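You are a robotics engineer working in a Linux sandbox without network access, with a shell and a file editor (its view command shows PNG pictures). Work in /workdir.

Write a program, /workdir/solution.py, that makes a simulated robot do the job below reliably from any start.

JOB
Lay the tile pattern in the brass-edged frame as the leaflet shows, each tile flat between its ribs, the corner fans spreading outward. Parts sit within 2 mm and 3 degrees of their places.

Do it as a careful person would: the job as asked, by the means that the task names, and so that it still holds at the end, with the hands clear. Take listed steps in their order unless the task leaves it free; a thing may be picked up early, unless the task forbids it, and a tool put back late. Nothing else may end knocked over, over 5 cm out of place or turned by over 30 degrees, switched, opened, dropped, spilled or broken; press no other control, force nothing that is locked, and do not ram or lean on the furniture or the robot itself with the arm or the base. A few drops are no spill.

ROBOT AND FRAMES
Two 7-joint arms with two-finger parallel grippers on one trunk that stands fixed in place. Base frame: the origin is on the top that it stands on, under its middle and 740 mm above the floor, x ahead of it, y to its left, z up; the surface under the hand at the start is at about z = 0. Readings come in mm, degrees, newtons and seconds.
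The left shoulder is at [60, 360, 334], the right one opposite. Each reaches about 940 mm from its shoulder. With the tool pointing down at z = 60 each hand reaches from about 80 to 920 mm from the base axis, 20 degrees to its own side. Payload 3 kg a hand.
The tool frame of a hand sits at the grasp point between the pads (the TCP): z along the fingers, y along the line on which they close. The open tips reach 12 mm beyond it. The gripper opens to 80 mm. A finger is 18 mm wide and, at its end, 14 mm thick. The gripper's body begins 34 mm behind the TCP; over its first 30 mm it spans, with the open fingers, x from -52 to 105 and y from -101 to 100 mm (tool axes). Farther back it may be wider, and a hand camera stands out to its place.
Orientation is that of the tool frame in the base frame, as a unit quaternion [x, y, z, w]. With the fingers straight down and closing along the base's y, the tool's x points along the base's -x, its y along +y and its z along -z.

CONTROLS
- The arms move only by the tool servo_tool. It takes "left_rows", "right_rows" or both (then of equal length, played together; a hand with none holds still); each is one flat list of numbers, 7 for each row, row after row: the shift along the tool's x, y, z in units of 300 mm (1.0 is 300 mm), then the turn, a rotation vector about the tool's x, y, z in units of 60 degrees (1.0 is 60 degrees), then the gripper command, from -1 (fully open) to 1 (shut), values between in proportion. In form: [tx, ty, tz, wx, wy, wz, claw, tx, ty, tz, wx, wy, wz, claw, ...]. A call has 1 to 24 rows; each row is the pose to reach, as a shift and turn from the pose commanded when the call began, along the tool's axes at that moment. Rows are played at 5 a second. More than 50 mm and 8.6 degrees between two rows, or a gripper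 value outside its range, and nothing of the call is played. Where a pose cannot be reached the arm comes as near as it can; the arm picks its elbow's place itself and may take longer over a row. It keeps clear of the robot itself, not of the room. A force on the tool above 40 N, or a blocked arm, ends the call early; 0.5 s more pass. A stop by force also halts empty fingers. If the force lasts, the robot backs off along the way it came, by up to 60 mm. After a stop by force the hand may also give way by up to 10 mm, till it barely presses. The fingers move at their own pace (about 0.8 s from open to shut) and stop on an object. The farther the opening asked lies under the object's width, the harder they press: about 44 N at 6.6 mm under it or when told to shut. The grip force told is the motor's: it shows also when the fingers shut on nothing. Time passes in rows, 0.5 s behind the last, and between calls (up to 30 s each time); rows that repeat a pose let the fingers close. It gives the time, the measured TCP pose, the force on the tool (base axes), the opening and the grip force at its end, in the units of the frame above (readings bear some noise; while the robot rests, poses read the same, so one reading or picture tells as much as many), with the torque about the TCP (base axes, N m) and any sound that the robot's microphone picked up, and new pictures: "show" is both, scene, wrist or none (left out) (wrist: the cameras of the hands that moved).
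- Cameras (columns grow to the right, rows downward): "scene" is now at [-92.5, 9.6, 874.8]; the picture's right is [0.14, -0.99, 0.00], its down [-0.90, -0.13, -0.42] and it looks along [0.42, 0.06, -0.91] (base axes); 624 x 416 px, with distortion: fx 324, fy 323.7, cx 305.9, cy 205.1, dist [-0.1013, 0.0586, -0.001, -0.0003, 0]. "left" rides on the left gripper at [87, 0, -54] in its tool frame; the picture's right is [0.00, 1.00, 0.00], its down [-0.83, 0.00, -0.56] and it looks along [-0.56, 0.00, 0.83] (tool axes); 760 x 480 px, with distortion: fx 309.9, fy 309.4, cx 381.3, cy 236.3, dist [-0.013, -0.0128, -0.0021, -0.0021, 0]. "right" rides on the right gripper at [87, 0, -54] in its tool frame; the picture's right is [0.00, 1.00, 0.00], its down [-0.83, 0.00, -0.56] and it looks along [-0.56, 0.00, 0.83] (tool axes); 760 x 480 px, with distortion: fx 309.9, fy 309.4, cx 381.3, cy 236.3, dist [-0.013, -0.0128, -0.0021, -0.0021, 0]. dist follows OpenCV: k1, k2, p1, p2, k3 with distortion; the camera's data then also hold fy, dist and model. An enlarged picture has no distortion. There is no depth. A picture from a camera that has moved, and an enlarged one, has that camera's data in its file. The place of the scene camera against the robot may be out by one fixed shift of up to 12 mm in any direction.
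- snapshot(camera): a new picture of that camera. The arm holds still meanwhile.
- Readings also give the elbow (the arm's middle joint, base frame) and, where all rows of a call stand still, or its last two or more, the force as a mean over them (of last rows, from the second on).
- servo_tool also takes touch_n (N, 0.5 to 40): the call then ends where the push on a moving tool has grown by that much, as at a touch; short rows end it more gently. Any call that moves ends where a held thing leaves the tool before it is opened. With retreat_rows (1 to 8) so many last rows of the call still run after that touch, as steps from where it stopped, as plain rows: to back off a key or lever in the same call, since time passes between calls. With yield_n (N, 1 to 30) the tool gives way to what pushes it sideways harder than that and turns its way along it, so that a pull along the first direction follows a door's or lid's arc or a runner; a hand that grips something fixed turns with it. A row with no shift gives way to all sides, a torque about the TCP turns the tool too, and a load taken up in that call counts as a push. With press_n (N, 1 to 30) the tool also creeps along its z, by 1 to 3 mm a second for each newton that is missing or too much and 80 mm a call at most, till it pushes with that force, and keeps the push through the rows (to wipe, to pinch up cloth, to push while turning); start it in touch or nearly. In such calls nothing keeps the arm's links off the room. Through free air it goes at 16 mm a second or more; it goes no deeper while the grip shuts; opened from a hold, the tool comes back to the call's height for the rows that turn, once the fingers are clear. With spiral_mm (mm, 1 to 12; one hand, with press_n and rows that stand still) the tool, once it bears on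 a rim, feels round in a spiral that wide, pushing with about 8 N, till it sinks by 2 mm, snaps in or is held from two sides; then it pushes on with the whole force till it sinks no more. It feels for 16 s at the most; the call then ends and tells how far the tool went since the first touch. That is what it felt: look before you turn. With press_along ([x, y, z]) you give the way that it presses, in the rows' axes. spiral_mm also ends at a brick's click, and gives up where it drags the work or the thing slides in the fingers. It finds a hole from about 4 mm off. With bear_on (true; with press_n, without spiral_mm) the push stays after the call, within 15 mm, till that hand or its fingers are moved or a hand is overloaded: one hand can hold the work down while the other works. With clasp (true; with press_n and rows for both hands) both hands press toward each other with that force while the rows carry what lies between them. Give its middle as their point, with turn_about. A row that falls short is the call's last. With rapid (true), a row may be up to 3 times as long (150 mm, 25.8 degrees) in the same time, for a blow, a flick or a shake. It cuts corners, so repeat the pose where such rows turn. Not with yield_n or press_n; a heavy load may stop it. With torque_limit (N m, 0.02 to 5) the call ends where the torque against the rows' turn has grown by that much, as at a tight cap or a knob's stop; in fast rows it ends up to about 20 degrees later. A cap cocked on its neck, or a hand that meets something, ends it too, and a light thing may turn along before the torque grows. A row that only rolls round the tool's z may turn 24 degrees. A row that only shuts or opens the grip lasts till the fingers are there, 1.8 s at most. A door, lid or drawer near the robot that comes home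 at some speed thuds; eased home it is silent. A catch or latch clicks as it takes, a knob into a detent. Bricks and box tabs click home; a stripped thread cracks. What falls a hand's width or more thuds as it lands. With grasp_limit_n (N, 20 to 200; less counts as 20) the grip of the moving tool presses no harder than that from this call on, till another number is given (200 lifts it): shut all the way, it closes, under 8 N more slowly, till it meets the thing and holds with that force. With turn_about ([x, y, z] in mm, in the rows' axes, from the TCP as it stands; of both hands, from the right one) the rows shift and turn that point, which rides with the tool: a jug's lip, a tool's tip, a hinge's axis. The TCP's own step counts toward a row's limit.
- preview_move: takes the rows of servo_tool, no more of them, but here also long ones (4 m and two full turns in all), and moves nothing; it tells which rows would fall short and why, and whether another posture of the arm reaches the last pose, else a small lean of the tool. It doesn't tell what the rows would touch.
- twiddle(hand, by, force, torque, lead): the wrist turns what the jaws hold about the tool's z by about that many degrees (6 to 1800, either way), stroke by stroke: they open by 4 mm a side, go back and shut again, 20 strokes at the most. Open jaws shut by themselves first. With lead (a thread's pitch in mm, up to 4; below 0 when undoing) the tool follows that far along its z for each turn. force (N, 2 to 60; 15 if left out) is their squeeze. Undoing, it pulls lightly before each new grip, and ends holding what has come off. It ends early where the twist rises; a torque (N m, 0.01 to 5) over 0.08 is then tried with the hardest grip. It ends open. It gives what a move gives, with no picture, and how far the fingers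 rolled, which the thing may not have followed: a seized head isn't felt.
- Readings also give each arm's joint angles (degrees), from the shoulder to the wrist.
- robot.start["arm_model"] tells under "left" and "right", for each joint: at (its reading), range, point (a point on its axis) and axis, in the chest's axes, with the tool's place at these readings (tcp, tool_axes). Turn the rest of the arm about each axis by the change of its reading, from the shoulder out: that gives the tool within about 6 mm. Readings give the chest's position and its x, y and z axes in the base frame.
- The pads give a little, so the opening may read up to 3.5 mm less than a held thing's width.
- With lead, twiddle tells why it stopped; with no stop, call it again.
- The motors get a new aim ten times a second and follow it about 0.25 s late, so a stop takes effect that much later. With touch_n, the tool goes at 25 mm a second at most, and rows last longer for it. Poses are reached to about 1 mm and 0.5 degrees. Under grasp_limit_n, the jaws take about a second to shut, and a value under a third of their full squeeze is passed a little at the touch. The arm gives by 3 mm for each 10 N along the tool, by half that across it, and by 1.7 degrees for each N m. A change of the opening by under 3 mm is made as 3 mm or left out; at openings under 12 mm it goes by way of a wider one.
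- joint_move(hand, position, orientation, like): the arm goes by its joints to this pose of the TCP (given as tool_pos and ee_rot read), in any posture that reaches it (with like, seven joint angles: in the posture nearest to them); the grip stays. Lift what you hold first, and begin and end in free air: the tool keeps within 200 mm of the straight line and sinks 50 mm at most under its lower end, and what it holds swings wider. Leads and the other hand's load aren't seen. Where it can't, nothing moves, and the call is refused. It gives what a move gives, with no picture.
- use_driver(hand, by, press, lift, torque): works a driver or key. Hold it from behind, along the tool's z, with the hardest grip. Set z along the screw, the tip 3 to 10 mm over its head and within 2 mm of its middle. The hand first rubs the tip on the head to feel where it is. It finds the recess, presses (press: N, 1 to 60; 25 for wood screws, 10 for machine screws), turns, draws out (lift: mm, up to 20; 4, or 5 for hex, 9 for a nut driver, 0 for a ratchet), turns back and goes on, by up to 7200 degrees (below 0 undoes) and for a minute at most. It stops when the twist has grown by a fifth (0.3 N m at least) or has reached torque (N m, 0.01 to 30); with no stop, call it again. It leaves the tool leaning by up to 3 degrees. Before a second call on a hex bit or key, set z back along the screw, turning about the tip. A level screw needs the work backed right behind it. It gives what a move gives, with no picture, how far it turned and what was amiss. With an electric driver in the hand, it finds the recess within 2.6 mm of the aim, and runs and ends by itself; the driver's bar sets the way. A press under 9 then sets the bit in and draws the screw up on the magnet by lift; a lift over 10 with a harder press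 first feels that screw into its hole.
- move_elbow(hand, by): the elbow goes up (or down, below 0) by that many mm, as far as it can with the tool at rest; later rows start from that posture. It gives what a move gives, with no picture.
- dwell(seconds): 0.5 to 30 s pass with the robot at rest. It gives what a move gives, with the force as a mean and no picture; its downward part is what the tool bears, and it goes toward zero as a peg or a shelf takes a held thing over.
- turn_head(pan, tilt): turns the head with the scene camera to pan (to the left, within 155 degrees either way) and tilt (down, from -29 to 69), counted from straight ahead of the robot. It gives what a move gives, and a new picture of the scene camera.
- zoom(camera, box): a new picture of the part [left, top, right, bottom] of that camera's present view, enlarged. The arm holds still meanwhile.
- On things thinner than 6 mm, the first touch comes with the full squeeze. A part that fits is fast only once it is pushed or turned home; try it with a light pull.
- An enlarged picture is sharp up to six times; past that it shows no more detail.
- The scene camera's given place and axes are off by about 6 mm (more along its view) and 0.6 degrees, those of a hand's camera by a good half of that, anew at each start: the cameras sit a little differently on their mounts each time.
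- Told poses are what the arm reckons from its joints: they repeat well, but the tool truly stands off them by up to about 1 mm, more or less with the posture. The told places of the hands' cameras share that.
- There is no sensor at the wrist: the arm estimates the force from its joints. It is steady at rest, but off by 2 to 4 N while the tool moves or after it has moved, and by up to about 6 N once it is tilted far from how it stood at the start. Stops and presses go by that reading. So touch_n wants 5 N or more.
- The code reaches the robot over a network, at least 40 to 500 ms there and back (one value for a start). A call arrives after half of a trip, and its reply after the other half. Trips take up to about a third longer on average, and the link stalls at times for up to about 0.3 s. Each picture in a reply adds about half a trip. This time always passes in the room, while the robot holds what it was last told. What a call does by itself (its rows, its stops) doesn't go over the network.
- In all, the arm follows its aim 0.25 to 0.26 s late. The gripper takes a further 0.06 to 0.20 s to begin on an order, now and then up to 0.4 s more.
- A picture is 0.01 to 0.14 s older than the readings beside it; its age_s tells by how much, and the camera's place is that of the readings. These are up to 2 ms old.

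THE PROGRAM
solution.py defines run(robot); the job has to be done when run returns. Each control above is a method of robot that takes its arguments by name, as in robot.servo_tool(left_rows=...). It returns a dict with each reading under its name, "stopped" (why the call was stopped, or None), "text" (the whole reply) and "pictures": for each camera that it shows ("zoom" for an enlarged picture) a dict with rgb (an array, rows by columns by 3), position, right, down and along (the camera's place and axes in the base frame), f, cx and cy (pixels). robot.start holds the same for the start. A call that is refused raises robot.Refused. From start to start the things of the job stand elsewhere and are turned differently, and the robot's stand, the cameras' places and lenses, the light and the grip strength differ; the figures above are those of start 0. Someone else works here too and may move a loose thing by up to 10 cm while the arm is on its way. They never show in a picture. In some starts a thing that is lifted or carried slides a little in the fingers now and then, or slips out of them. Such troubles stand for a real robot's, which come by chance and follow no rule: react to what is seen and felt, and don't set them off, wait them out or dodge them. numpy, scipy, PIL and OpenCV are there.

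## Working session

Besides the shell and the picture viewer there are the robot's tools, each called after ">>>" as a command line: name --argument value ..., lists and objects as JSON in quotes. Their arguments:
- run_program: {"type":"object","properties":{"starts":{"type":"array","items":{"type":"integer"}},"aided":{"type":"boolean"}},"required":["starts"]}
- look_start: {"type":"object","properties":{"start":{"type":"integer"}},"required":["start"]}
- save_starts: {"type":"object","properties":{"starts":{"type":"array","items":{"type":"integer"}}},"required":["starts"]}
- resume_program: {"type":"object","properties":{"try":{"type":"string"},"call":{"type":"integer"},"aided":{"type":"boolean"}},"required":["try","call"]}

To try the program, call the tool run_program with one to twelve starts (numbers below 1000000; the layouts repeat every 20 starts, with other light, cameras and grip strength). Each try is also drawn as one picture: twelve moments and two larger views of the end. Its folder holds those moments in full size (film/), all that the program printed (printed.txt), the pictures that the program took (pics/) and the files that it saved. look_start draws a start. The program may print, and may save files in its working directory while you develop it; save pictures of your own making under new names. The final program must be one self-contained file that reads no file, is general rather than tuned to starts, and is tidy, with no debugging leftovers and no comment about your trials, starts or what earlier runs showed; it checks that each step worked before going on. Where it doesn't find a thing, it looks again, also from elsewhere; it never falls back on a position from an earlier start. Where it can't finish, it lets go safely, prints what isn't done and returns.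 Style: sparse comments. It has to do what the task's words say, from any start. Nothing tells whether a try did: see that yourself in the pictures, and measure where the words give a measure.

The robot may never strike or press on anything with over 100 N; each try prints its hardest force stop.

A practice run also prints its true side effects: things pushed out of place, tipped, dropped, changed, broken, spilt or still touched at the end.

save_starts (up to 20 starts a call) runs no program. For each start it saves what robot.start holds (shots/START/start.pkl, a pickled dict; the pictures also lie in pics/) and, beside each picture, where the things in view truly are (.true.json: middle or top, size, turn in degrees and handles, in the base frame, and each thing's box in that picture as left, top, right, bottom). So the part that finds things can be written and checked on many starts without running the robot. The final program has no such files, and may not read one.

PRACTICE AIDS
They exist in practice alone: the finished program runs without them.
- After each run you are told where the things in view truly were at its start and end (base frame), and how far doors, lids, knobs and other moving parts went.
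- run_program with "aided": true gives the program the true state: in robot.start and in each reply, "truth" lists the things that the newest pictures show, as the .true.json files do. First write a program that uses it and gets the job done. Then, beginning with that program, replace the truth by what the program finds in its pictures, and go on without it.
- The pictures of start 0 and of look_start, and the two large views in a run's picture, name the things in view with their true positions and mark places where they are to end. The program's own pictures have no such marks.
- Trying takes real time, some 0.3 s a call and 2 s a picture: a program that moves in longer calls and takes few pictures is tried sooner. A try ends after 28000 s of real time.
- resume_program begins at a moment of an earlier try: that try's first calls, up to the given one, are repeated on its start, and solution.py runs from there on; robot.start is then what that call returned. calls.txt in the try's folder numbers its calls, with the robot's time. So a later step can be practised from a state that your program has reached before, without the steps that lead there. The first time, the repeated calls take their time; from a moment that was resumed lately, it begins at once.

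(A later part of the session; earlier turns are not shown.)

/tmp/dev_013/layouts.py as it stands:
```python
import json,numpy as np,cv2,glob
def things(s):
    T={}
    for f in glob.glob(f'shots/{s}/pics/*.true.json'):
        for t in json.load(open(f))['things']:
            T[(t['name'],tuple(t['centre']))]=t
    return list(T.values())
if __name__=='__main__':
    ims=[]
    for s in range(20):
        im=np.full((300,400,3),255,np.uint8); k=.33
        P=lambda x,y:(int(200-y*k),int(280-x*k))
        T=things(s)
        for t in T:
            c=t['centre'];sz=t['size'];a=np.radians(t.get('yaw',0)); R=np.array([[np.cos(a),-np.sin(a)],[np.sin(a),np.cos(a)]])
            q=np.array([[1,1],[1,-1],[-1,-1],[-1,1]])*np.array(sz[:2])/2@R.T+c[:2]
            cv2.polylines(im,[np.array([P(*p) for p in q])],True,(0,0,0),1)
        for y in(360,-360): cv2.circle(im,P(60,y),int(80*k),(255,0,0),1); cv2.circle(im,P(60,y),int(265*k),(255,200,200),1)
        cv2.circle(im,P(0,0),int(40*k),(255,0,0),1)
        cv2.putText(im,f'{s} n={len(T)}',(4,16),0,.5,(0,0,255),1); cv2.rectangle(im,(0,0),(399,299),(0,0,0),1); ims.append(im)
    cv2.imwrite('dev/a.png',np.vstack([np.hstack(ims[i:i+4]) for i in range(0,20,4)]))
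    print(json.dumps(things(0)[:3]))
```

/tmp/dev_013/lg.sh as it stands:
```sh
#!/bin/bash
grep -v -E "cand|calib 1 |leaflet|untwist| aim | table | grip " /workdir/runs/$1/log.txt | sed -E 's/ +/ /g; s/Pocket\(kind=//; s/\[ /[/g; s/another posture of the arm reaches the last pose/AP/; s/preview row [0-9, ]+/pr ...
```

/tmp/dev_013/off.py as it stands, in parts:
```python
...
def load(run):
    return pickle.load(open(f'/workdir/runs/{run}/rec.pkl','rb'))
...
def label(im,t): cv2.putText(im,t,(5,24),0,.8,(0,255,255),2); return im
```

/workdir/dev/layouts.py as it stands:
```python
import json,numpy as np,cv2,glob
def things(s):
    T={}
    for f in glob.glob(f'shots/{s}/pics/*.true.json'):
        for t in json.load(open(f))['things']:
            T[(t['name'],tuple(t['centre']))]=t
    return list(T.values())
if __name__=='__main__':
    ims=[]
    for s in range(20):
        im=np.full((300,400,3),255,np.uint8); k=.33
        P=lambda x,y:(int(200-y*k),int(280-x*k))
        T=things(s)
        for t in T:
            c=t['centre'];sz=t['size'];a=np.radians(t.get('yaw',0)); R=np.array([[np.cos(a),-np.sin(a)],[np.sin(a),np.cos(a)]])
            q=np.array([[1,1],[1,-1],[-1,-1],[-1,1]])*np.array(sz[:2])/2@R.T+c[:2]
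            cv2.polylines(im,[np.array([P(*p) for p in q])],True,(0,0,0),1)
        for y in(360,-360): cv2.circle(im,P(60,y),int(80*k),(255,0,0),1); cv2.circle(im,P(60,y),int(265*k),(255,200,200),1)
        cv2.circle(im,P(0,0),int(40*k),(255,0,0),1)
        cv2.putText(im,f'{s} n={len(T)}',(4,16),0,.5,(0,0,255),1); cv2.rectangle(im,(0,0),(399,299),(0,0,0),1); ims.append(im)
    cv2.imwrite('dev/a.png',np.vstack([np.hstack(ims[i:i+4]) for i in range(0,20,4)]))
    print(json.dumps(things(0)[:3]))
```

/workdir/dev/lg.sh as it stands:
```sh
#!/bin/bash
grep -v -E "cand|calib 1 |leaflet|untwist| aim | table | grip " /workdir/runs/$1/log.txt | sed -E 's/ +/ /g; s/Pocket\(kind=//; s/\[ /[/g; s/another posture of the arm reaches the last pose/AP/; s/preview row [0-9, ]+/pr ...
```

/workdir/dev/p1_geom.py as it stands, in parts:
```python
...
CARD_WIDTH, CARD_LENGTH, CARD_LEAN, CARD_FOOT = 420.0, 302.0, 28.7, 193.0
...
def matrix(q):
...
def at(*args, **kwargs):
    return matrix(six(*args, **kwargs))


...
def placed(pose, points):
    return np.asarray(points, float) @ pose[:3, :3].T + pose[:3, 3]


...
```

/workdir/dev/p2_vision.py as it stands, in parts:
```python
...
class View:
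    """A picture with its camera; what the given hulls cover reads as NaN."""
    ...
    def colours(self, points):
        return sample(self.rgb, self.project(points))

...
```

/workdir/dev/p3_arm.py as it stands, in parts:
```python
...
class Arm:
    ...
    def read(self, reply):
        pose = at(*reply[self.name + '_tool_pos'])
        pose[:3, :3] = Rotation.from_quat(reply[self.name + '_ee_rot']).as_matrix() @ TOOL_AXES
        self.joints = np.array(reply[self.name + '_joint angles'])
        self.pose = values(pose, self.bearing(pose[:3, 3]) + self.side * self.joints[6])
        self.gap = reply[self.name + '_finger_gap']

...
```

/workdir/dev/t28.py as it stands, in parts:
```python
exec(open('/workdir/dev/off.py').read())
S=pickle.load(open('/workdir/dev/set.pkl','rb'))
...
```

>>> run_program --starts '[40,41,43,44,50,52,53,54,56,58]'

```text
start 40: the program ran to its end; ended at 773 s after 581 calls; force stops 0; side effects: none; picture: runs/021_start40/film.png
truly, at the start (base frame, mm): flower tile middle [385.0, 229.0, 6.0], turned -138.0 degrees; oblong tile middle [199.0, 280.0, 6.0], turned -74.0 degrees; border tile middle [203.0, 367.0, 6.0], turned 7.0 degrees; corner tile middle [360.0, -139.0, 6.0], turned -79.0 degrees; oblong tile middle [123.0, -53.0, 6.0], turned -84.0 degrees; border tile middle [354.0, 428.0, 6.0], turned -58.0 degrees; corner tile middle [362.0, -200.0, 6.0], turned 38.0 degrees; oblong tile middle [282.0, -146.0, 6.0], turned -62.0 degrees; border tile middle [327.0, -277.0, 6.0], turned -7.0 degrees; corner tile middle [449.0, 379.0, 6.0], turned -102.0 degrees; oblong tile middle [292.0, 237.0, 6.0], turned -77.0 degrees; border tile middle [357.0, -358.0, 6.0], turned 14.0 degrees; corner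 tile middle [433.0, -223.0, 6.0], turned 81.0 degrees; leaflet middle [547.0, 42.0, 133.0], turned -90.0 degrees
truly, at the end (base frame, mm): flower tile middle [306.0, 51.0, 18.0], turned 180.0 degrees; oblong tile middle [261.0, 72.0, 18.0], turned -90.0 degrees; border tile middle [387.0, 50.0, 18.0], turned -90.0 degrees; corner tile middle [387.0, -33.0, 18.0], turned -90.0 degrees; oblong tile middle [327.0, 94.0, 18.0], turned 0.0 degrees; border tile middle [223.0, 51.0, 18.0], turned -90.0 degrees; corner tile middle [223.0, 132.0, 18.0], turned 90.0 degrees; oblong tile middle [348.0, 27.0, 18.0], turned -90.0 degrees; border tile middle [305.0, -32.0, 18.0], turned 0.0 degrees; corner tile middle [224.0, -31.0, 18.0], turned -180.0 degrees; oblong tile middle [283.0, 7.0, 18.0], turned 0.0 degrees; border tile middle [306.0, 131.0, 18.0], turned 0.0 degrees; corner tile middle [387.0, 132.0, 18.0], turned 0.0 degrees
Trying again: something is in the way of the fingers

start 41: the program ran to its end; ended at 951 s after 665 calls; force stops 2, the hardest at 40 N; side effects: none; picture: runs/021_start41/film.png
truly, at the start (base frame, mm): flower tile middle [413.0, 344.0, 6.0], turned -122.0 degrees; oblong tile middle [180.0, 363.0, 6.0], turned -59.0 degrees; border tile middle [318.0, 486.0, 6.0], turned 12.0 degrees; corner tile middle [342.0, -53.0, 6.0], turned -156.0 degrees; oblong tile middle [131.0, 31.0, 6.0], turned 118.0 degrees; border tile middle [389.0, 579.0, 6.0], turned 28.0 degrees; corner tile middle [451.0, -118.0, 6.0], turned -4.0 degrees; oblong tile middle [238.0, -45.0, 6.0], turned -115.0 degrees; border tile middle [235.0, -182.0, 6.0], turned -6.0 degrees; corner tile middle [485.0, 460.0, 6.0],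 turned -120.0 degrees; oblong tile middle [307.0, 400.0, 6.0], turned 161.0 degrees; border tile middle [322.0, -261.0, 6.0], turned -9.0 degrees; corner tile middle [315.0, -107.0, 6.0], turned 72.0 degrees; leaflet middle [554.0, 150.0, 133.0], turned -90.0 degrees
truly, at the end (base frame, mm): flower tile middle [305.0, 151.0, 18.0], turned -90.0 degrees; oblong tile middle [262.0, 172.0, 18.0], turned -90.0 degrees; border tile middle [223.0, 150.0, 18.0], turned 90.0 degrees; corner tile middle [223.0, 68.0, 18.0], turned 180.0 degrees; oblong tile middle [283.0, 106.0, 18.0], turned -180.0 degrees; border tile middle [305.0, 69.0, 18.0], turned 0.0 degrees; corner tile middle [386.0, 233.0, 18.0], turned 0.0 degrees; oblong tile middle [349.0, 128.0, 18.0], turned -89.0 degrees; border tile middle [387.0, 150.0, 18.0], turned -90.0 degrees; corner tile middle [386.0, 68.0, 18.0], turned -90.0 degrees; oblong tile middle [327.0, 194.0, 18.0], turned 179.0 degrees; border tile middle [305.0, 232.0, 18.0], turned 0.0 degrees; corner tile middle [223.0, 232.0, 18.0], turned 90.0 degrees
Trying again: something is in the way of the fingers

start 43: the program ran to its end; ended at 746 s after 490 calls; force stops 1, the hardest at 40 N; side effects: none; picture: runs/021_start43/film.png
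truly, at the start (base frame, mm): flower tile middle [473.0, 253.0, 6.0], turned -91.0 degrees; oblong tile middle [294.0, 182.0, 6.0], turned -70.0 degrees; border tile middle [358.0, 307.0, 6.0], turned 12.0 degrees; corner tile middle [511.0, -173.0, 6.0], turned -74.0 degrees; oblong tile middle [304.0, -196.0, 6.0], turned -149.0 degrees; border tile middle [314.0, 375.0, 6.0], turned -174.0 degrees; corner tile middle [517.0, -285.0, 6.0], turned -13.0 degrees; oblong tile middle [410.0, -254.0, 6.0], turned -106.0 degrees; border tile middle [317.0, -353.0, 6.0], turned 1.0 degrees; corner tile middle [619.0, 275.0, 6.0], turned -109.0 degrees; oblong tile middle [413.0, 208.0, 6.0], turned -93.0 degrees; border tile middle [399.0, -403.0, 6.0], turned 1.0 degrees; corner tile middle [597.0, -294.0, 6.0], turned 67.0 degrees; leaflet middle [654.0, 0.0, 133.0], turned -90.0 degrees
truly, at the end (base frame, mm): flower tile middle [406.0, 0.0, 18.0], turned -90.0 degrees; oblong tile middle [449.0, -22.0, 18.0], turned -90.0 degrees; border tile middle [405.0, 83.0, 18.0], turned 0.0 degrees; corner tile middle [487.0, 82.0, 18.0], turned 0.0 degrees; oblong tile middle [383.0, -44.0, 18.0], turned -180.0 degrees; border tile middle [487.0, 1.0, 18.0], turned -90.0 degrees; corner tile middle [487.0, -82.0, 18.0], turned -90.0 degrees; oblong tile middle [362.0, 22.0, 18.0], turned -90.0 degrees; border tile middle [323.0, -1.0, 18.0], turned -89.0 degrees; corner tile middle [323.0, -81.0, 18.0], turned -180.0 degrees; oblong tile middle [427.0, 44.0, 18.0], turned 0.0 degrees; border tile middle [406.0, -82.0, 18.0], turned 0.0 degrees; corner tile middle [323.0, 83.0, 18.0], turned 89.0 degrees
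Trying again: something is in the way of the fingers

start 44: the program ran to its end; ended at 717 s after 443 calls; force stops 0; side effects: none; picture: runs/021_start44/film.png
truly, at the start (base frame, mm): flower tile middle [458.0, 236.0, 6.0], turned 33.0 degrees; oblong tile middle [262.0, 260.0, 6.0], turned -93.0 degrees; border tile middle [430.0, 359.0, 6.0], turned -7.0 degrees; corner tile middle [511.0, -152.0, 6.0], turned -83.0 degrees; oblong tile middle [259.0, -176.0, 6.0], turned 100.0 degrees; border tile middle [394.0, 462.0, 6.0], turned 6.0 degrees; corner tile middle [571.0, -195.0, 6.0], turned 7.0 degrees; oblong tile middle [408.0, -174.0, 6.0], turned -88.0 degrees; border tile middle [438.0, -297.0, 6.0], turned -3.0 degrees; corner tile middle [435.0, 304.0, 6.0], turned -78.0 degrees; oblong tile middle [348.0, 235.0, 6.0], turned -105.0 degrees; border tile middle [324.0, -377.0, 6.0], turned 19.0 degrees; corner tile middle [541.0, -308.0, 6.0], turned 123.0 degrees; leaflet middle [654.0, 50.0, 133.0], turned -90.0 degrees
truly, at the end (base frame, mm): flower tile middle [406.0, 50.0, 18.0], turned -1.0 degrees; oblong tile middle [448.0, 27.0, 18.0], turned -90.0 degrees; border tile middle [405.0, -32.0, 18.0], turned 0.0 degrees; corner tile middle [487.0, 132.0, 18.0], turned 0.0 degrees; oblong tile middle [427.0, 93.0, 18.0], turned -180.0 degrees; border tile middle [405.0, 133.0, 18.0], turned 0.0 degrees; corner tile middle [323.0, -32.0, 18.0], turned 179.0 degrees; oblong tile middle [361.0, 73.0, 18.0], turned -90.0 degrees; border tile middle [323.0, 51.0, 18.0], turned 90.0 degrees; corner tile middle [487.0, -32.0, 18.0], turned -90.0 degrees; oblong tile middle [383.0, 6.0, 18.0], turned -179.0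 degrees; border tile middle [487.0, 50.0, 18.0], turned 90.0 degrees; corner tile middle [323.0, 132.0, 18.0], turned 90.0 degrees

start 50: the program ran to its end; ended at 839 s after 735 calls; force stops 1, the hardest at 40 N; side effects: none; picture: runs/021_start50/film.png
truly, at the start (base frame, mm): flower tile middle [352.0, 180.0, 6.0], turned -92.0 degrees; oblong tile middle [191.0, 146.0, 6.0], turned 135.0 degrees; border tile middle [362.0, 283.0, 6.0], turned -11.0 degrees; corner tile middle [441.0, -225.0, 6.0], turned -68.0 degrees; oblong tile middle [241.0, -288.0, 6.0], turned -63.0 degrees; border tile middle [378.0, 362.0, 6.0], turned -22.0 degrees; corner tile middle [460.0, -352.0, 6.0], turned 46.0 degrees; oblong tile middle [342.0, -249.0, 6.0], turned -96.0 degrees; border tile middle [247.0, -390.0, 6.0], turned -14.0 degrees; corner tile middle [574.0, 192.0, 6.0], turned -33.0 degrees; oblong tile middle [287.0, 182.0, 6.0], turned -104.0 degrees; border tile middle [280.0, -484.0, 6.0], turned 154.0 degrees; corner tile middle [412.0, -450.0, 6.0], turned -136.0 degrees; leaflet middle [599.0, -65.0, 133.0], turned -91.0 degrees
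truly, at the end (base frame, mm): flower tile middle [355.0, -51.0, 18.0], turned -90.0 degrees; oblong tile middle [311.0, -27.0, 18.0], turned 90.0 degrees; border tile middle [355.0, -132.0, 18.0], turned 0.0 degrees; corner tile middle [437.0, 32.0, 18.0], turned 0.0 degrees; oblong tile middle [377.0, -6.0, 18.0], turned 0.0 degrees; border tile middle [356.0, 32.0, 18.0], turned 0.0 degrees; corner tile middle [273.0, 32.0, 18.0], turned 89.0 degrees; oblong tile middle [399.0, -72.0, 18.0], turned -90.0 degrees; border tile middle [274.0, -50.0, 18.0], turned -90.0 degrees; corner tile middle [273.0, -132.0, 18.0], turned 180.0 degrees; oblong tile middle [334.0, -95.0, 18.0], turned -180.0 degrees; border tile middle [438.0, -49.0, 18.0], turned 90.0 degrees; corner tile middle [437.0, -132.0, 18.0], turned -90.0 degrees
Trying again: the border tile is not where it was
Trying again: the border tile has shifted in the fingers
Trying again: the left arm stopped: stopped in row 5 (left hand): the held thing left the tool; the commanded pose is now the measured one

start 52: the program ran to its end; ended at 787 s after 479 calls; force stops 0; side effects: none; picture: runs/021_start52/film.png
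truly, at the start (base frame, mm): flower tile middle [503.0, 367.0, 6.0], turned -72.0 degrees; oblong tile middle [309.0, 399.0, 6.0], turned -20.0 degrees; border tile middle [350.0, 471.0, 6.0], turned 9.0 degrees; corner tile middle [487.0, -71.0, 6.0], turned 34.0 degrees; oblong tile middle [252.0, -26.0, 6.0], turned -126.0 degrees; border tile middle [385.0, 532.0, 6.0], turned -1.0 degrees; corner tile middle [487.0, -159.0, 6.0], turned 85.0 degrees; oblong tile middle [402.0, -59.0, 6.0], turned -118.0 degrees; border tile middle [360.0, -177.0, 6.0], turned 11.0 degrees; corner tile middle [640.0, 430.0, 6.0], turned -114.0 degrees; oblong tile middle [415.0, 338.0, 6.0], turned -89.0 degrees; border tile middle [330.0, -250.0, 6.0], turned 17.0 degrees; corner tile middle [539.0, -230.0, 6.0], turned 68.0 degrees; leaflet middle [642.0, 136.0, 133.0], turned -90.0 degrees
truly, at the end (base frame, mm): flower tile middle [406.0, 149.0, 18.0], turned -90.0 degrees; oblong tile middle [361.0, 173.0, 18.0], turned -90.0 degrees; border tile middle [406.0, 232.0, 18.0], turned 0.0 degrees; corner tile middle [487.0, 232.0, 18.0], turned 0.0 degrees; oblong tile middle [384.0, 106.0, 18.0], turned 180.0 degrees; border tile middle [405.0, 68.0, 18.0], turned 0.0 degrees; corner tile middle [323.0, 68.0, 18.0], turned 179.0 degrees; oblong tile middle [449.0, 127.0, 18.0], turned -90.0 degrees; border tile middle [323.0, 151.0, 18.0], turned 90.0 degrees; corner tile middle [486.0, 68.0, 18.0], turned -90.0 degrees; oblong tile middle [428.0, 193.0, 18.0], turned 0.0 degrees; border tile middle [487.0, 149.0, 18.0], turned 90.0 degrees; corner tile middle [323.0, 233.0, 18.0], turned 91.0 degrees
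Trying again: the fingers missed the flower tile

start 53: the program ran to its end; ended at 652 s after 418 calls; force stops 1, the hardest at 40 N; side effects: none; picture: runs/021_start53/film.png
truly, at the start (base frame, mm): flower tile middle [500.0, 313.0, 6.0], turned -74.0 degrees; oblong tile middle [298.0, 315.0, 6.0], turned -63.0 degrees; border tile middle [423.0, 436.0, 6.0], turned -171.0 degrees; corner tile middle [467.0, -68.0, 6.0], turned -93.0 degrees; oblong tile middle [233.0, -116.0, 6.0], turned -51.0 degrees; border tile middle [406.0, 518.0, 6.0], turned -6.0 degrees; corner tile middle [585.0, -189.0, 6.0], turned 21.0 degrees; oblong tile middle [407.0, -102.0, 6.0], turned -89.0 degrees; border tile middle [336.0, -211.0, 6.0], turned -3.0 degrees; corner tile middle [532.0, 406.0, 6.0], turned 152.0 degrees; oblong tile middle [428.0, 307.0, 6.0], turned -106.0 degrees; border tile middle [372.0, -320.0, 6.0], turned 13.0 degrees; corner tile middle [644.0, -238.0, 6.0], turned 108.0 degrees; leaflet middle [654.0, 100.0, 133.0], turned -90.0 degrees
truly, at the end (base frame, mm): flower tile middle [406.0, 100.0, 18.0], turned -90.0 degrees; oblong tile middle [448.0, 78.0, 18.0], turned -90.0 degrees; border tile middle [405.0, 18.0, 18.0], turned -180.0 degrees; corner tile middle [486.0, 18.0, 18.0], turned -90.0 degrees; oblong tile middle [383.0, 56.0, 18.0], turned 1.0 degrees; border tile middle [406.0, 181.0, 18.0], turned 0.0 degrees; corner tile middle [487.0, 182.0, 18.0], turned 1.0 degrees; oblong tile middle [362.0, 123.0, 18.0], turned -90.0 degrees; border tile middle [487.0, 100.0, 18.0], turned 90.0 degrees; corner tile middle [322.0, 18.0, 18.0], turned -180.0 degrees; oblong tile middle [427.0,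 144.0, 18.0], turned -179.0 degrees; border tile middle [323.0, 101.0, 18.0], turned 90.0 degrees; corner tile middle [324.0, 181.0, 18.0], turned 90.0 degrees

start 54: the program ran to its end; ended at 701 s after 442 calls; force stops 0; side effects: none; picture: runs/021_start54/film.png
truly, at the start (base frame, mm): flower tile middle [413.0, 130.0, 6.0], turned -69.0 degrees; oblong tile middle [211.0, 183.0, 6.0], turned -103.0 degrees; border tile middle [332.0, 257.0, 6.0], turned 0.0 degrees; corner tile middle [433.0, -213.0, 6.0], turned -60.0 degrees; oblong tile middle [221.0, -281.0, 6.0], turned -143.0 degrees; border tile middle [438.0, 381.0, 6.0], turned 2.0 degrees; corner tile middle [463.0, -331.0, 6.0], turned 44.0 degrees; oblong tile middle [352.0, -266.0, 6.0], turned -110.0 degrees; border tile middle [293.0, -379.0, 6.0], turned 17.0 degrees; corner tile middle [537.0, 228.0, 6.0], turned -120.0 degrees; oblong tile middle [286.0, 180.0, 6.0], turned -83.0 degrees; border tile middle [362.0, -464.0, 6.0], turned -18.0 degrees; corner tile middle [415.0, -391.0, 6.0], turned 32.0 degrees; leaflet middle [601.0, -78.0, 133.0], turned -90.0 degrees
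truly, at the end (base frame, mm): flower tile middle [355.0, -50.0, 18.0], turned -90.0 degrees; oblong tile middle [399.0, -72.0, 18.0], turned -90.0 degrees; border tile middle [273.0, -49.0, 18.0], turned -90.0 degrees; corner tile middle [437.0, -132.0, 18.0], turned -91.0 degrees; oblong tile middle [378.0, -7.0, 18.0], turned -180.0 degrees; border tile middle [356.0, 32.0, 18.0], turned 0.0 degrees; corner tile middle [437.0, 32.0, 18.0], turned 0.0 degrees; oblong tile middle [312.0, -27.0, 18.0], turned -90.0 degrees; border tile middle [437.0, -50.0, 18.0], turned 90.0 degrees; corner tile middle [274.0, -131.0, 18.0], turned -180.0 degrees; oblong tile middle [333.0, -93.0, 18.0], turned -180.0 degrees; border tile middle [356.0, -132.0, 18.0], turned 0.0 degrees; corner tile middle [273.0, 31.0, 18.0], turned 90.0 degrees
Trying again: the flower tile is not where it was

start 56: the program ran to its end; ended at 617 s after 430 calls; force stops 1, the hardest at 40 N; side effects: none; picture: runs/021_start56/film.png
truly, at the start (base frame, mm): flower tile middle [442.0, 205.0, 6.0], turned 102.0 degrees; oblong tile middle [209.0, 138.0, 6.0], turned -82.0 degrees; border tile middle [324.0, 334.0, 6.0], turned 9.0 degrees; corner tile middle [514.0, -217.0, 6.0], turned 124.0 degrees; oblong tile middle [330.0, -226.0, 6.0], turned -54.0 degrees; border tile middle [478.0, 365.0, 6.0], turned -16.0 degrees; corner tile middle [500.0, -290.0, 6.0], turned -19.0 degrees; oblong tile middle [440.0, -201.0, 6.0], turned 73.0 degrees; border tile middle [406.0, -344.0, 6.0], turned 4.0 degrees; corner tile middle [542.0, 284.0, 6.0], turned -73.0 degrees; oblong tile middle [356.0, 217.0, 6.0], turned -17.0 degrees; border tile middle [522.0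, -433.0, 6.0], turned 6.0 degrees; corner tile middle [637.0, -270.0, 6.0], turned 118.0 degrees; leaflet middle [654.0, 0.0, 133.0], turned -90.0 degrees
truly, at the end (base frame, mm): flower tile middle [405.0, 0.0, 18.0], turned 90.0 degrees; oblong tile middle [362.0, 22.0, 18.0], turned -90.0 degrees; border tile middle [488.0, 0.0, 18.0], turned 90.0 degrees; corner tile middle [324.0, 82.0, 18.0], turned 91.0 degrees; oblong tile middle [427.0, 43.0, 18.0], turned 0.0 degrees; border tile middle [405.0, 81.0, 18.0], turned 0.0 degrees; corner tile middle [487.0, -82.0, 18.0], turned -90.0 degrees; oblong tile middle [448.0, -22.0, 18.0], turned 90.0 degrees; border tile middle [406.0, -82.0, 18.0], turned 0.0 degrees; corner tile middle [488.0, 83.0, 18.0], turned 0.0 degrees; oblong tile middle [383.0, -43.0, 18.0], turned 0.0 degrees; border tile middle [323.0, -1.0, 18.0], turned 90.0 degrees; corner tile middle [323.0, -82.0, 18.0], turned 180.0 degrees

start 58: the program ran to its end; ended at 765 s after 448 calls; force stops 1, the hardest at 40 N; side effects: none; picture: runs/021_start58/film.png
truly, at the start (base frame, mm): flower tile middle [512.0, 240.0, 6.0], turned -89.0 degrees; oblong tile middle [232.0, 266.0, 6.0], turned -83.0 degrees; border tile middle [326.0, 357.0, 6.0], turned 0.0 degrees; corner tile middle [487.0, -128.0, 6.0], turned -179.0 degrees; oblong tile middle [253.0, -141.0, 6.0], turned -108.0 degrees; border tile middle [306.0, 477.0, 6.0], turned -32.0 degrees; corner tile middle [578.0, -222.0, 6.0], turned 32.0 degrees; oblong tile middle [368.0, -156.0, 6.0], turned -83.0 degrees; border tile middle [396.0, -259.0, 6.0], turned -4.0 degrees; corner tile middle [546.0, 362.0, 6.0], turned 161.0 degrees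; oblong tile middle [413.0, 275.0, 6.0], turned -90.0 degrees; border tile middle [513.0, -352.0, 6.0], turned 9.0 degrees; corner tile middle [406.0, -329.0, 6.0], turned 127.0 degrees; leaflet middle [654.0, 50.0, 133.0], turned -90.0 degrees
truly, at the end (base frame, mm): flower tile middle [405.0, 50.0, 18.0], turned -91.0 degrees; oblong tile middle [449.0, 28.0, 18.0], turned -90.0 degrees; border tile middle [322.0, 51.0, 18.0], turned 90.0 degrees; corner tile middle [322.0, -32.0, 18.0], turned -180.0 degrees; oblong tile middle [384.0, 7.0, 18.0], turned 180.0 degrees; border tile middle [487.0, 50.0, 18.0], turned -90.0 degrees; corner tile middle [486.0, 132.0, 18.0], turned -1.0 degrees; oblong tile middle [361.0, 73.0, 18.0], turned -90.0 degrees; border tile middle [405.0, -32.0, 18.0], turned 0.0 degrees; corner tile middle [487.0, -32.0, 18.0], turned -90.0 degrees; oblong tile middle [427.0, 93.0, 18.0], turned 0.0 degrees; border tile middle [406.0, 132.0, 18.0], turned 0.0 degrees; corner tile middle [324.0, 132.0, 18.0], turned 89.0 degrees
```

```bash
cd /workdir/dev; cat off.py; ls ../runs/021_start58/pics | head -8; ls ../runs/021_start58/pics | tail -4; cat > mont.py <<'E'
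exec(open('/workdir/dev/off.py').read())
import glob,json,os
from PIL import Image
def view_of(f):
    d=json.load(open(f[:-4]+'.json')); d['rgb']=np.array(Image.open(f).convert('RGB')); return View(d,np.eye(4))
runs=sys.argv[1:]
tiles=[]
for r in runs:
    fs=sorted(glob.glob(f'/workdir/runs/{r}/pics/*zoom*.png'))
    im=cv2.imread(fs[-1]); h,w=im.shape[:2]
    im=im[int(h*.12):int(h*.88), int(w*.5-h*.42):int(w*.5+h*.42)]
    im=cv2.resize(im,(300,272)); cv2.putText(im,r.split('start')[1],(3,16),0,0.6,(255,255,255),2); tiles.append(im)
while len(tiles)%5: tiles.append(0*tiles[0])
cv2.imwrite('/workdir/dev/m.png',np.vstack([np.hstack(tiles[i:i+5]) for i in range(0,len(tiles),5)]))
E
python3 mont.py $(cd ../runs; ls -d 020_* 021_*)
```

```text
import sys,pickle,time,glob,json; sys.path.insert(0,'/workdir/dev')
exec(open('/workdir/dev/p1_geom.py').read()); exec(open('/workdir/dev/p2_vision.py').read())
np.set_printoptions(precision=2,suppress=True,linewidth=170)
VERB=[False]
def note(*a):
    if VERB[0]: print(*[np.round(x,2) if isinstance(x,(float,np.floating)) else x for x in a])
from layouts import things
def draw(view,tiles,gain=1.4):
    im=np.clip(np.nan_to_num(view.rgb,nan=20)*gain,0,255).astype(np.uint8)[...,::-1].copy()
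    for t in tiles:
        for p,_,s in tile_edges(t.kind,placed(inv(t.pose),view.pose[:3,3])):
            for u in view.project(placed(t.pose,p)): cv2.circle(im,tuple(int(round(x*8)) for x in u),8,(255,255,0) if s else (255,0,255),-1,cv2.LINE_AA,3)
    return im
def load(run):
    return pickle.load(open(f'/workdir/runs/{run}/rec.pkl','rb'))
_IDX={}
def picfile(run,p):
    if run not in _IDX:
        n=[r[1] for r in load(run) if r[0]=='call' and r[2] in('zoom','snapshot','turn_head')]
        fs=sorted((f for f in glob.glob(f'/workdir/runs/{run}/pics/*.png') if not f.split('/')[-1].startswith('000')),key=lambda f:int(f.split('/')[-1].split('_')[0]))
        _IDX[run]=dict(zip(n[::-1],fs[::-1]))
    return _IDX[run][p if isinstance(p,int) else p['_n']]
def getview(run,src,mount=None):
    p,m,h=src; p=dict(p)
    p['rgb']=cv2.imread(picfile(run,p))[...,::-1]; return View(p,m if mount is None else mount,h)
def sheet(ims,cols,w=480,out='/workdir/dev/a.png'):
    h=int(w*480/760); ims=[cv2.resize(i,(w,h),interpolation=cv2.INTER_AREA) for i in ims]
    while len(ims)%cols: ims.append(ims[0]*0)
    cv2.imwrite(out,np.vstack([np.hstack(ims[i:i+cols]) for i in range(0,len(ims),cols)]))
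def label(im,t): cv2.putText(im,t,(5,24),0,.8,(0,255,255),2); return im
000_left.json
000_left.png
000_right.json
000_right.png
000_scene.json
000_scene.png
004_scene.json
004_scene.png
482_zoom.json
482_zoom.png
498_zoom.json
498_zoom.png
```

View /workdir/dev/m.png

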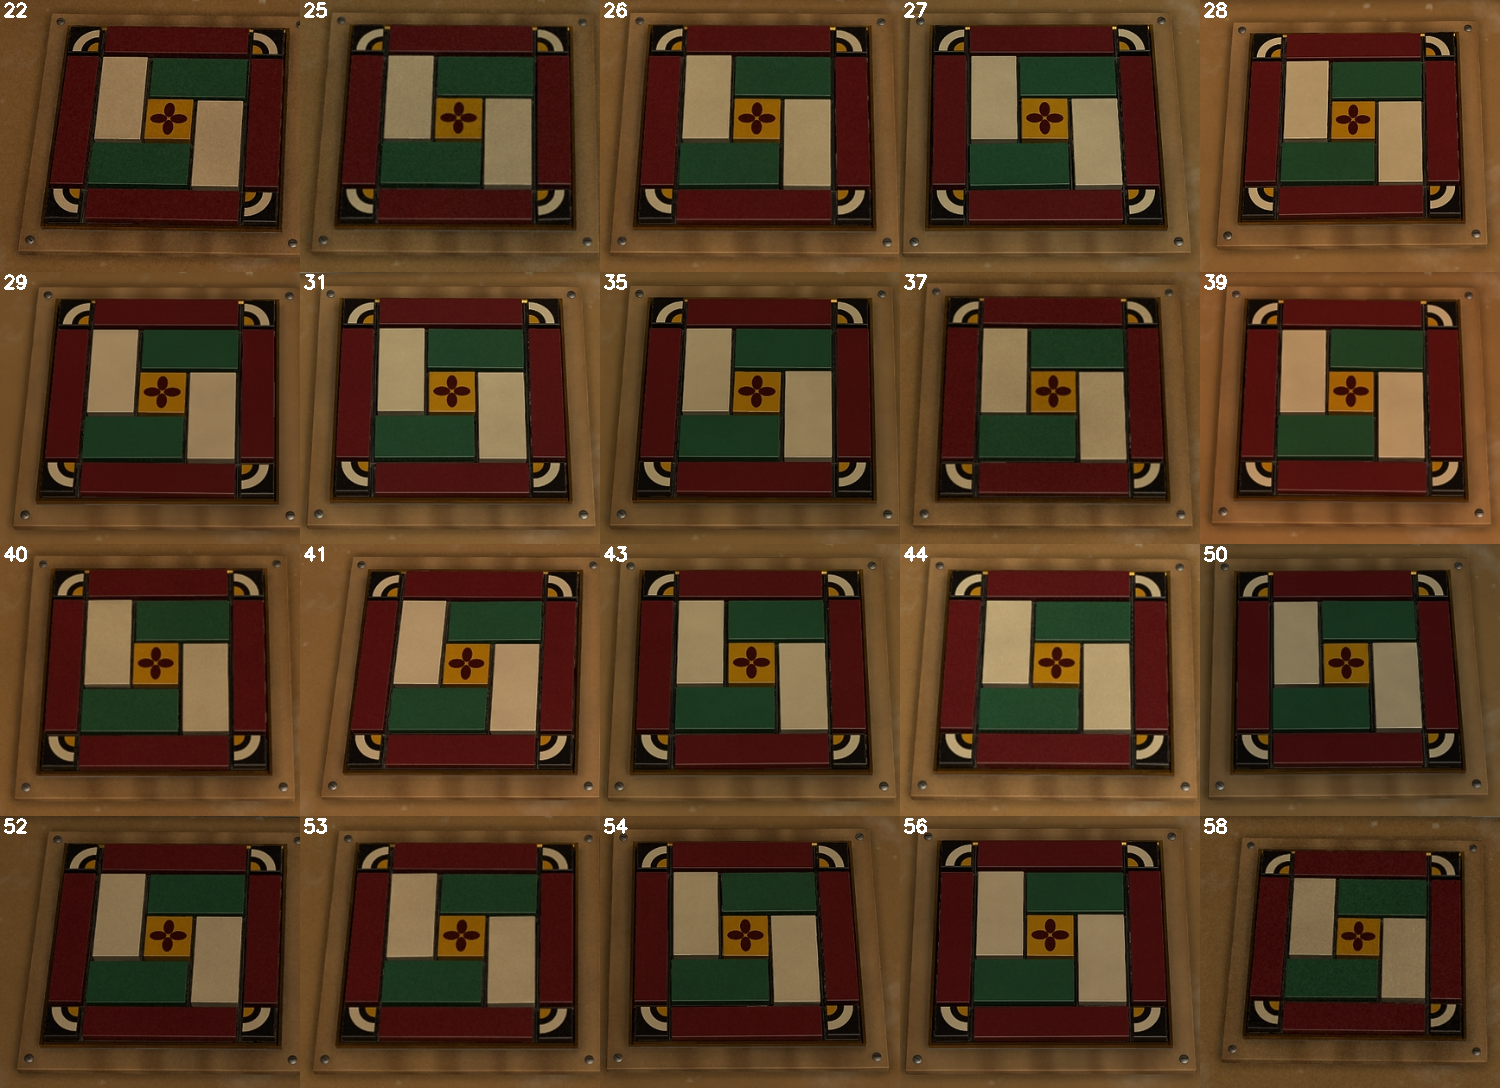

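```bash
cd /workdir/dev; cat > mont2.py <<'E'
exec(open('/workdir/dev/off.py').read())
import os,re
from PIL import Image
def view_of(f):
    d=json.load(open(f[:-4]+'.json')); d['rgb']=np.array(Image.open(f).convert('RGB')); return View(d,np.eye(4))
ims=[]
for r in sys.argv[1:]:
    ls=[l for l in open(f'/workdir/runs/{r}/log.txt') if ' leaflet ' in l]
    q=[float(x) for x in ls[-1].split('[')[1].split(']')[0].split()]
    card=matrix(q)@at(pitch=CARD_LEAN)
    zs=np.arange(CARD_LENGTH,0,-0.5); ys=np.arange(210,-210,-0.5)
    P=placed(card,np.stack(np.broadcast_arrays(-2.0,ys[None,:],zs[:,None]),-1))
    best=None
    for f in sorted(glob.glob(f'/workdir/runs/{r}/pics/*_left.png'))[1:2]:
        v=view_of(f); im=np.nan_to_num(v.colours(P))
    im=np.clip(im*200/np.percentile(im,90),0,255).astype(np.uint8)[...,::-1].copy()
    ims.append(label(im,r.split('start')[1]))
cv2.imwrite('/workdir/dev/b.png',ims[0])
ims=[cv2.resize(i,(380,273),interpolation=cv2.INTER_AREA) for i in ims]
cv2.imwrite('/workdir/dev/m.png',np.vstack([np.hstack(ims[i:i+5]) for i in range(0,len(ims),5)]))
E
python3 mont2.py $(cd ../runs; ls -d 020_* 021_*)
```

```text
/workdir/dev/mont2.py:16: RuntimeWarning: divide by zero encountered in divide
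  im=np.clip(im*200/np.percentile(im,90),0,255).astype(np.uint8)[...,::-1].copy()
/workdir/dev/mont2.py:16: RuntimeWarning: invalid value encountered in divide
  im=np.clip(im*200/np.percentile(im,90),0,255).astype(np.uint8)[...,::-1].copy()
/workdir/dev/mont2.py:16: RuntimeWarning: invalid value encountered in cast
  im=np.clip(im*200/np.percentile(im,90),0,255).astype(np.uint8)[...,::-1].copy()
```

View /workdir/dev/m.png

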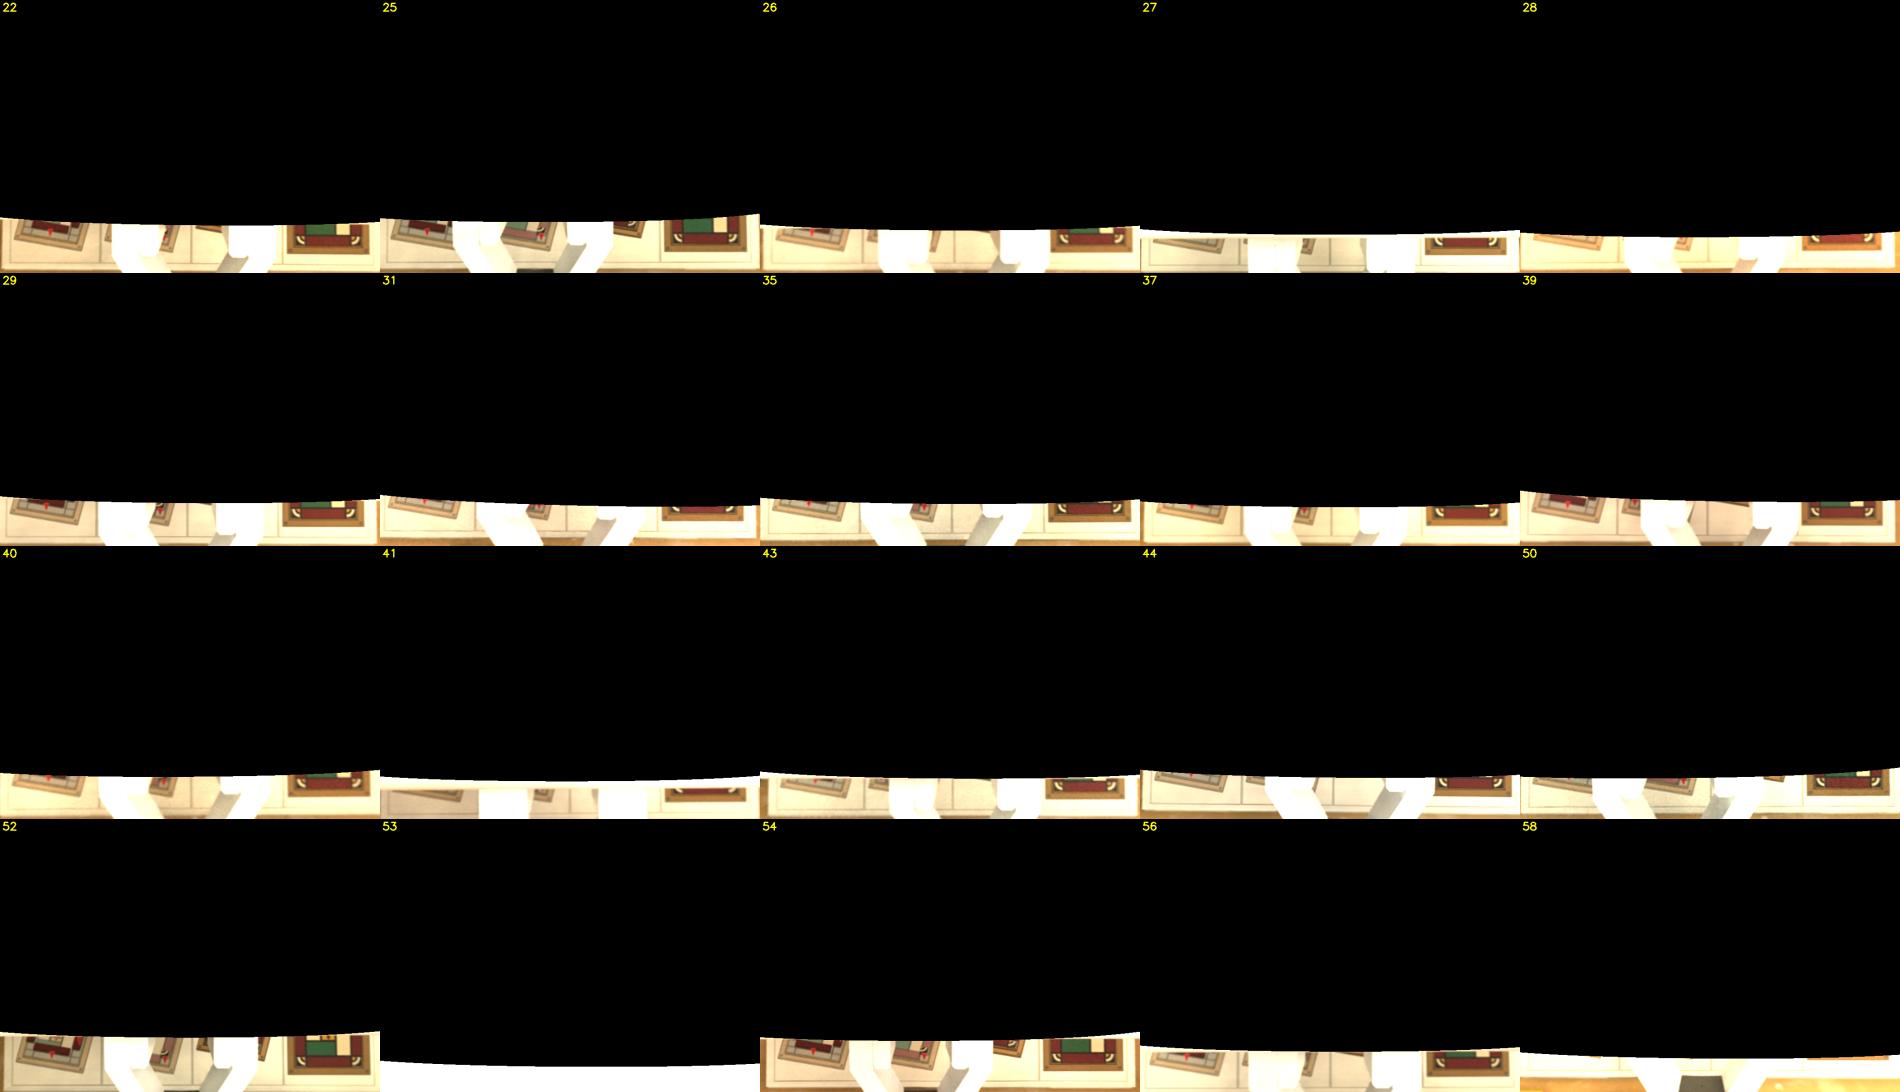

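```bash
cd /workdir/dev; python3 - <<'E'
s=open('mont2.py').read()
s=s.replace("for f in sorted(glob.glob(f'/workdir/runs/{r}/pics/*_left.png'))[1:2]:","for f in sorted(glob.glob(f'/workdir/runs/{r}/pics/*_zoom.png'))[1:2]:")
s=s.replace("zs=np.arange(CARD_LENGTH,0,-0.5); ys=np.arange(210,-210,-0.5)","zs=np.arange(135,0,-0.5); ys=np.arange(10,-210,-0.5)").replace("(380,273)","(300,184)")
open('mont2.py','w').write(s)
E
python3 mont2.py $(cd ../runs; ls -d 020_* 021_*)
```

```text
(no output)
```

View /workdir/dev/m.png

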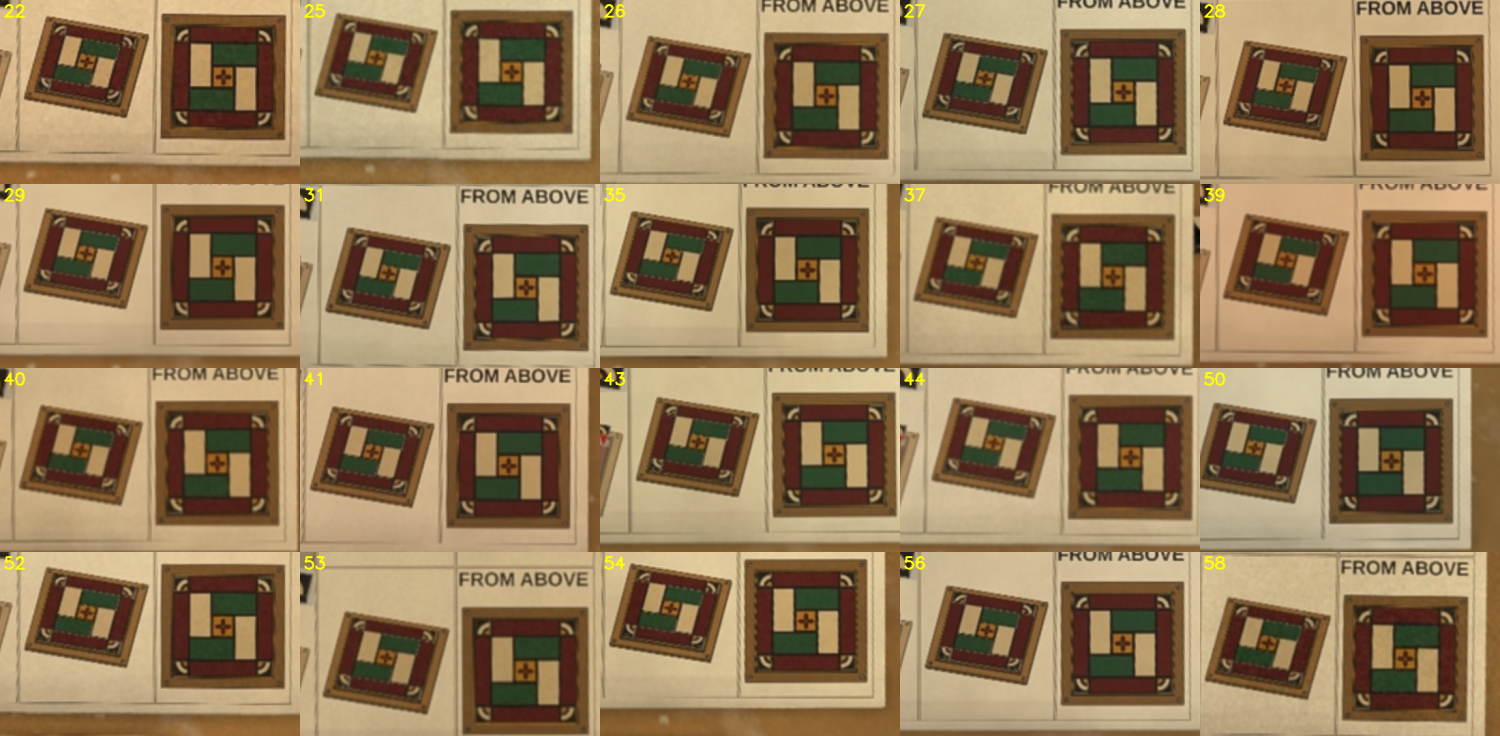

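```bash
cd /workdir; for s in 40 41 43 50; do echo "== $s"; dev/lg.sh 021_start$s 130 | grep -v -E " (posture|preview|inspect)" | grep -B4 -A4 RETRY; done; grep -c preview runs/021_start50/log.txt; grep -h "END cpu" runs/02[01]_*/log.txt | awk '{printf "%s ", $4}'; echo; cat runs/02[01]_*/log.txt | grep -E "^[0-9]+ press " | awk '{print $3}' | sort -n | uniq -c | awk '{printf "%s:%s ", $2,$1}'; echo;  cat runs/02[01]_*/log.txt | grep -E "^[0-9]+ down " | awk '{print $3}' | sort -n | uniq -c | awk '{printf "%s:%s ", $2,$1}'
```

```text
== 40
124 down -0.1
129 press -0.2
147 RELAY green left [203.32 266.92 18.21 -73.5 40. 0. ] [268.98 -163.74 18.21 -73.5 40. 0. ] 42.05
150 hover green [-0.04 0.18 0. -0.27 0. 0. ] 0.54
153 RETRY something is in the way of the fingers
200 DRAG green left [157.66 231.64 26.8 0. 50. 0. ] [-34.44 -83.15 0. 0. 0. 0. ]
222 fallen green [121.73 194.57 -1.39 -78.13 0.84 0.68] 1.31 0.49 1.0
224 PLAN 'green', x=-44, y=22, yaw=90) right [124.61 180.87 15.3 101.87 0. 0. ] 89.95 35.66
226 hover green [0.61 -0.21 -0.08 0.05 0. 0. ] 0.56
== 41
401 hover border [1.47 0.53 -1.02 -0.19 0. 0. ] 0.6
406 held [3.54 0. -16.15 0.32 -9.95 -0.05] 0.55
417 PLAN 'border', x=-82, y=0, yaw=90) right [340.56 350.73 15.3 12.46 0. 0. ] 90.0 19.99
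420 hover border [-0.91 -0.22 -0.08 0.2 0. 0. ] 0.54
423 RETRY something is in the way of the fingers
436 fallen border [386.26 387.58 -0.82 11.63 0.21 0.95] 1.33 0.53 0.99
439 unwind right 0.0 31
447 RELAY border left [386.26 387.58 15.3 11.63 0. 0. ] [365. 425.17 15.3 11.63 0. 0. ] 12.54
449 hover border [-1.95 -0.32 -0.35 -0.03 0. 0. ] 0.48
== 43
154 down -0.5
159 press -0.1
165 PLAN 'cream', x=-22, y=-44, yaw=0) left [304.18 -196.03 15.3 -148.32 0. 0. ] -180.01 14.39
168 hover cream [0.71 0.91 -0.84 -0.26 0. 0. ] 0.57
171 RETRY something is in the way of the fingers
184 fallen cream [367.91 -217.39 -1.87 21.75 -0.61 0.48] 1.15 0.51 0.77
189 PLAN 'cream', x=-22, y=-44, yaw=0) right [367.91 -217.39 15.3 21.75 0. 0. ] 0.08 11.26
191 hover cream [-1.02 0.18 -0.6 -0.1 0. 0. ] 0.58
193 STOP stopped in row 13 (right hand): the force on the tool passed its limit at 40 N (the readings are from after the stop); th
== 50
404 press 0.2
438 unwind left 0.0 21
444 RELAY border right [248.82 -389.69 18.21 -14.03 40. -0. ] [290. -249.74 18.21 -14.03 40. -0. ] 19.35
446 hover border [4.63 -12.75 -0.02 -1.48 0. 0. ] 0.18
446 RETRY the border tile is not where it was
485 PLAN 'border', x=-82, y=0, yaw=90) right [361.84 -398.78 15.3 164.25 0. 0. ] 90.13 22.49
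488 hover border [1.54 0.64 0.08 0.32 0. 0. ] 0.54
493 held [21.09 -0.11 -15.33 -0.22 0. 0. ] 0.0
497 held [21.76 -0.34 -15.86 -0.35 -0.65 0. ] 0.0
498 held [22.45 -0.15 -16.07 -0.21 -1.29 0.01] 0.0
498 RETRY the border tile has shifted in the fingers
517 fallen border [190.68 -50.35 -0.39 -90.12 -0.16 -3.07] 1.16 0.49 1.0
519 PLAN 'border', x=-82, y=0, yaw=90) right [190.68 -50.35 15.3 89.88 0. 0. ] 90.13 8.78
521 hover border [0.04 -0.58 -0.31 -0.25 0. 0. ] 0.56
526 held [-0.78 -0.24 -14.82 -179.79 0.08 0. ] 0.57
--
664 RELAY corner left [574.21 192.97 17.64 -121.2 -20. 0. ] [415. 125.26 17.64 -76.2 -20. 0. ] 32.4
667 hover corner [0.6 -0.56 -0.18 -1.76 0. 0. ] 0.59
672 held [-6.05 0.22 -17.32 89.77 0.08 20.05] 0.54
675 STOP stopped in row 5 (left hand): the held thing left the tool; the commanded pose is now the measured one
675 RETRY the left arm stopped: stopped in row 5 (left hand): the held thing left the tool; the commanded pose is now the measured
689 fallen corner [529.64 232.81 -0.91 -4.06 3.67 -0.39] 1.12 0.59 0.94
691 PLAN 'corner', x=-82, y=-82, yaw=180) left [529.64 232.81 15.3 -94.06 0. 0. ] -269.81 32.52
693 hover corner [0.62 0.38 -0.47 -0.33 0. 0. ] 0.72
698 held [0.07 -0.06 -15.17 90.47 0. -0.09] 0.68
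159
38.14 28.38 23.3 41.95 25.68 41.03 21.04 28.47 51.16 33.94 57.18 81.26 31.43 26.88 70.76 39.91 23.71 28.89 23.89 26.7 
-0.9:1 -0.8:1 -0.6:4 -0.5:9 -0.4:12 -0.3:32 -0.2:42 -0.1:49 0.0:52 0.1:32 0.2:16 0.3:3 0.4:4 0.5:3 1.9:1 2.4:1 4.1:1 
-7.3:1 -7.2:3 -7.1:3 -7.0:5 -6.9:3 -6.8:4 -6.2:1 -5.4:1 -0.8:1 -0.7:2 -0.6:3 -0.5:7 -0.4:16 -0.3:26 -0.2:38 -0.1:42 0.0:43 0.1:22 0.2:22 0.3:9 0.4:6 0.5:1 0.8:1 
```

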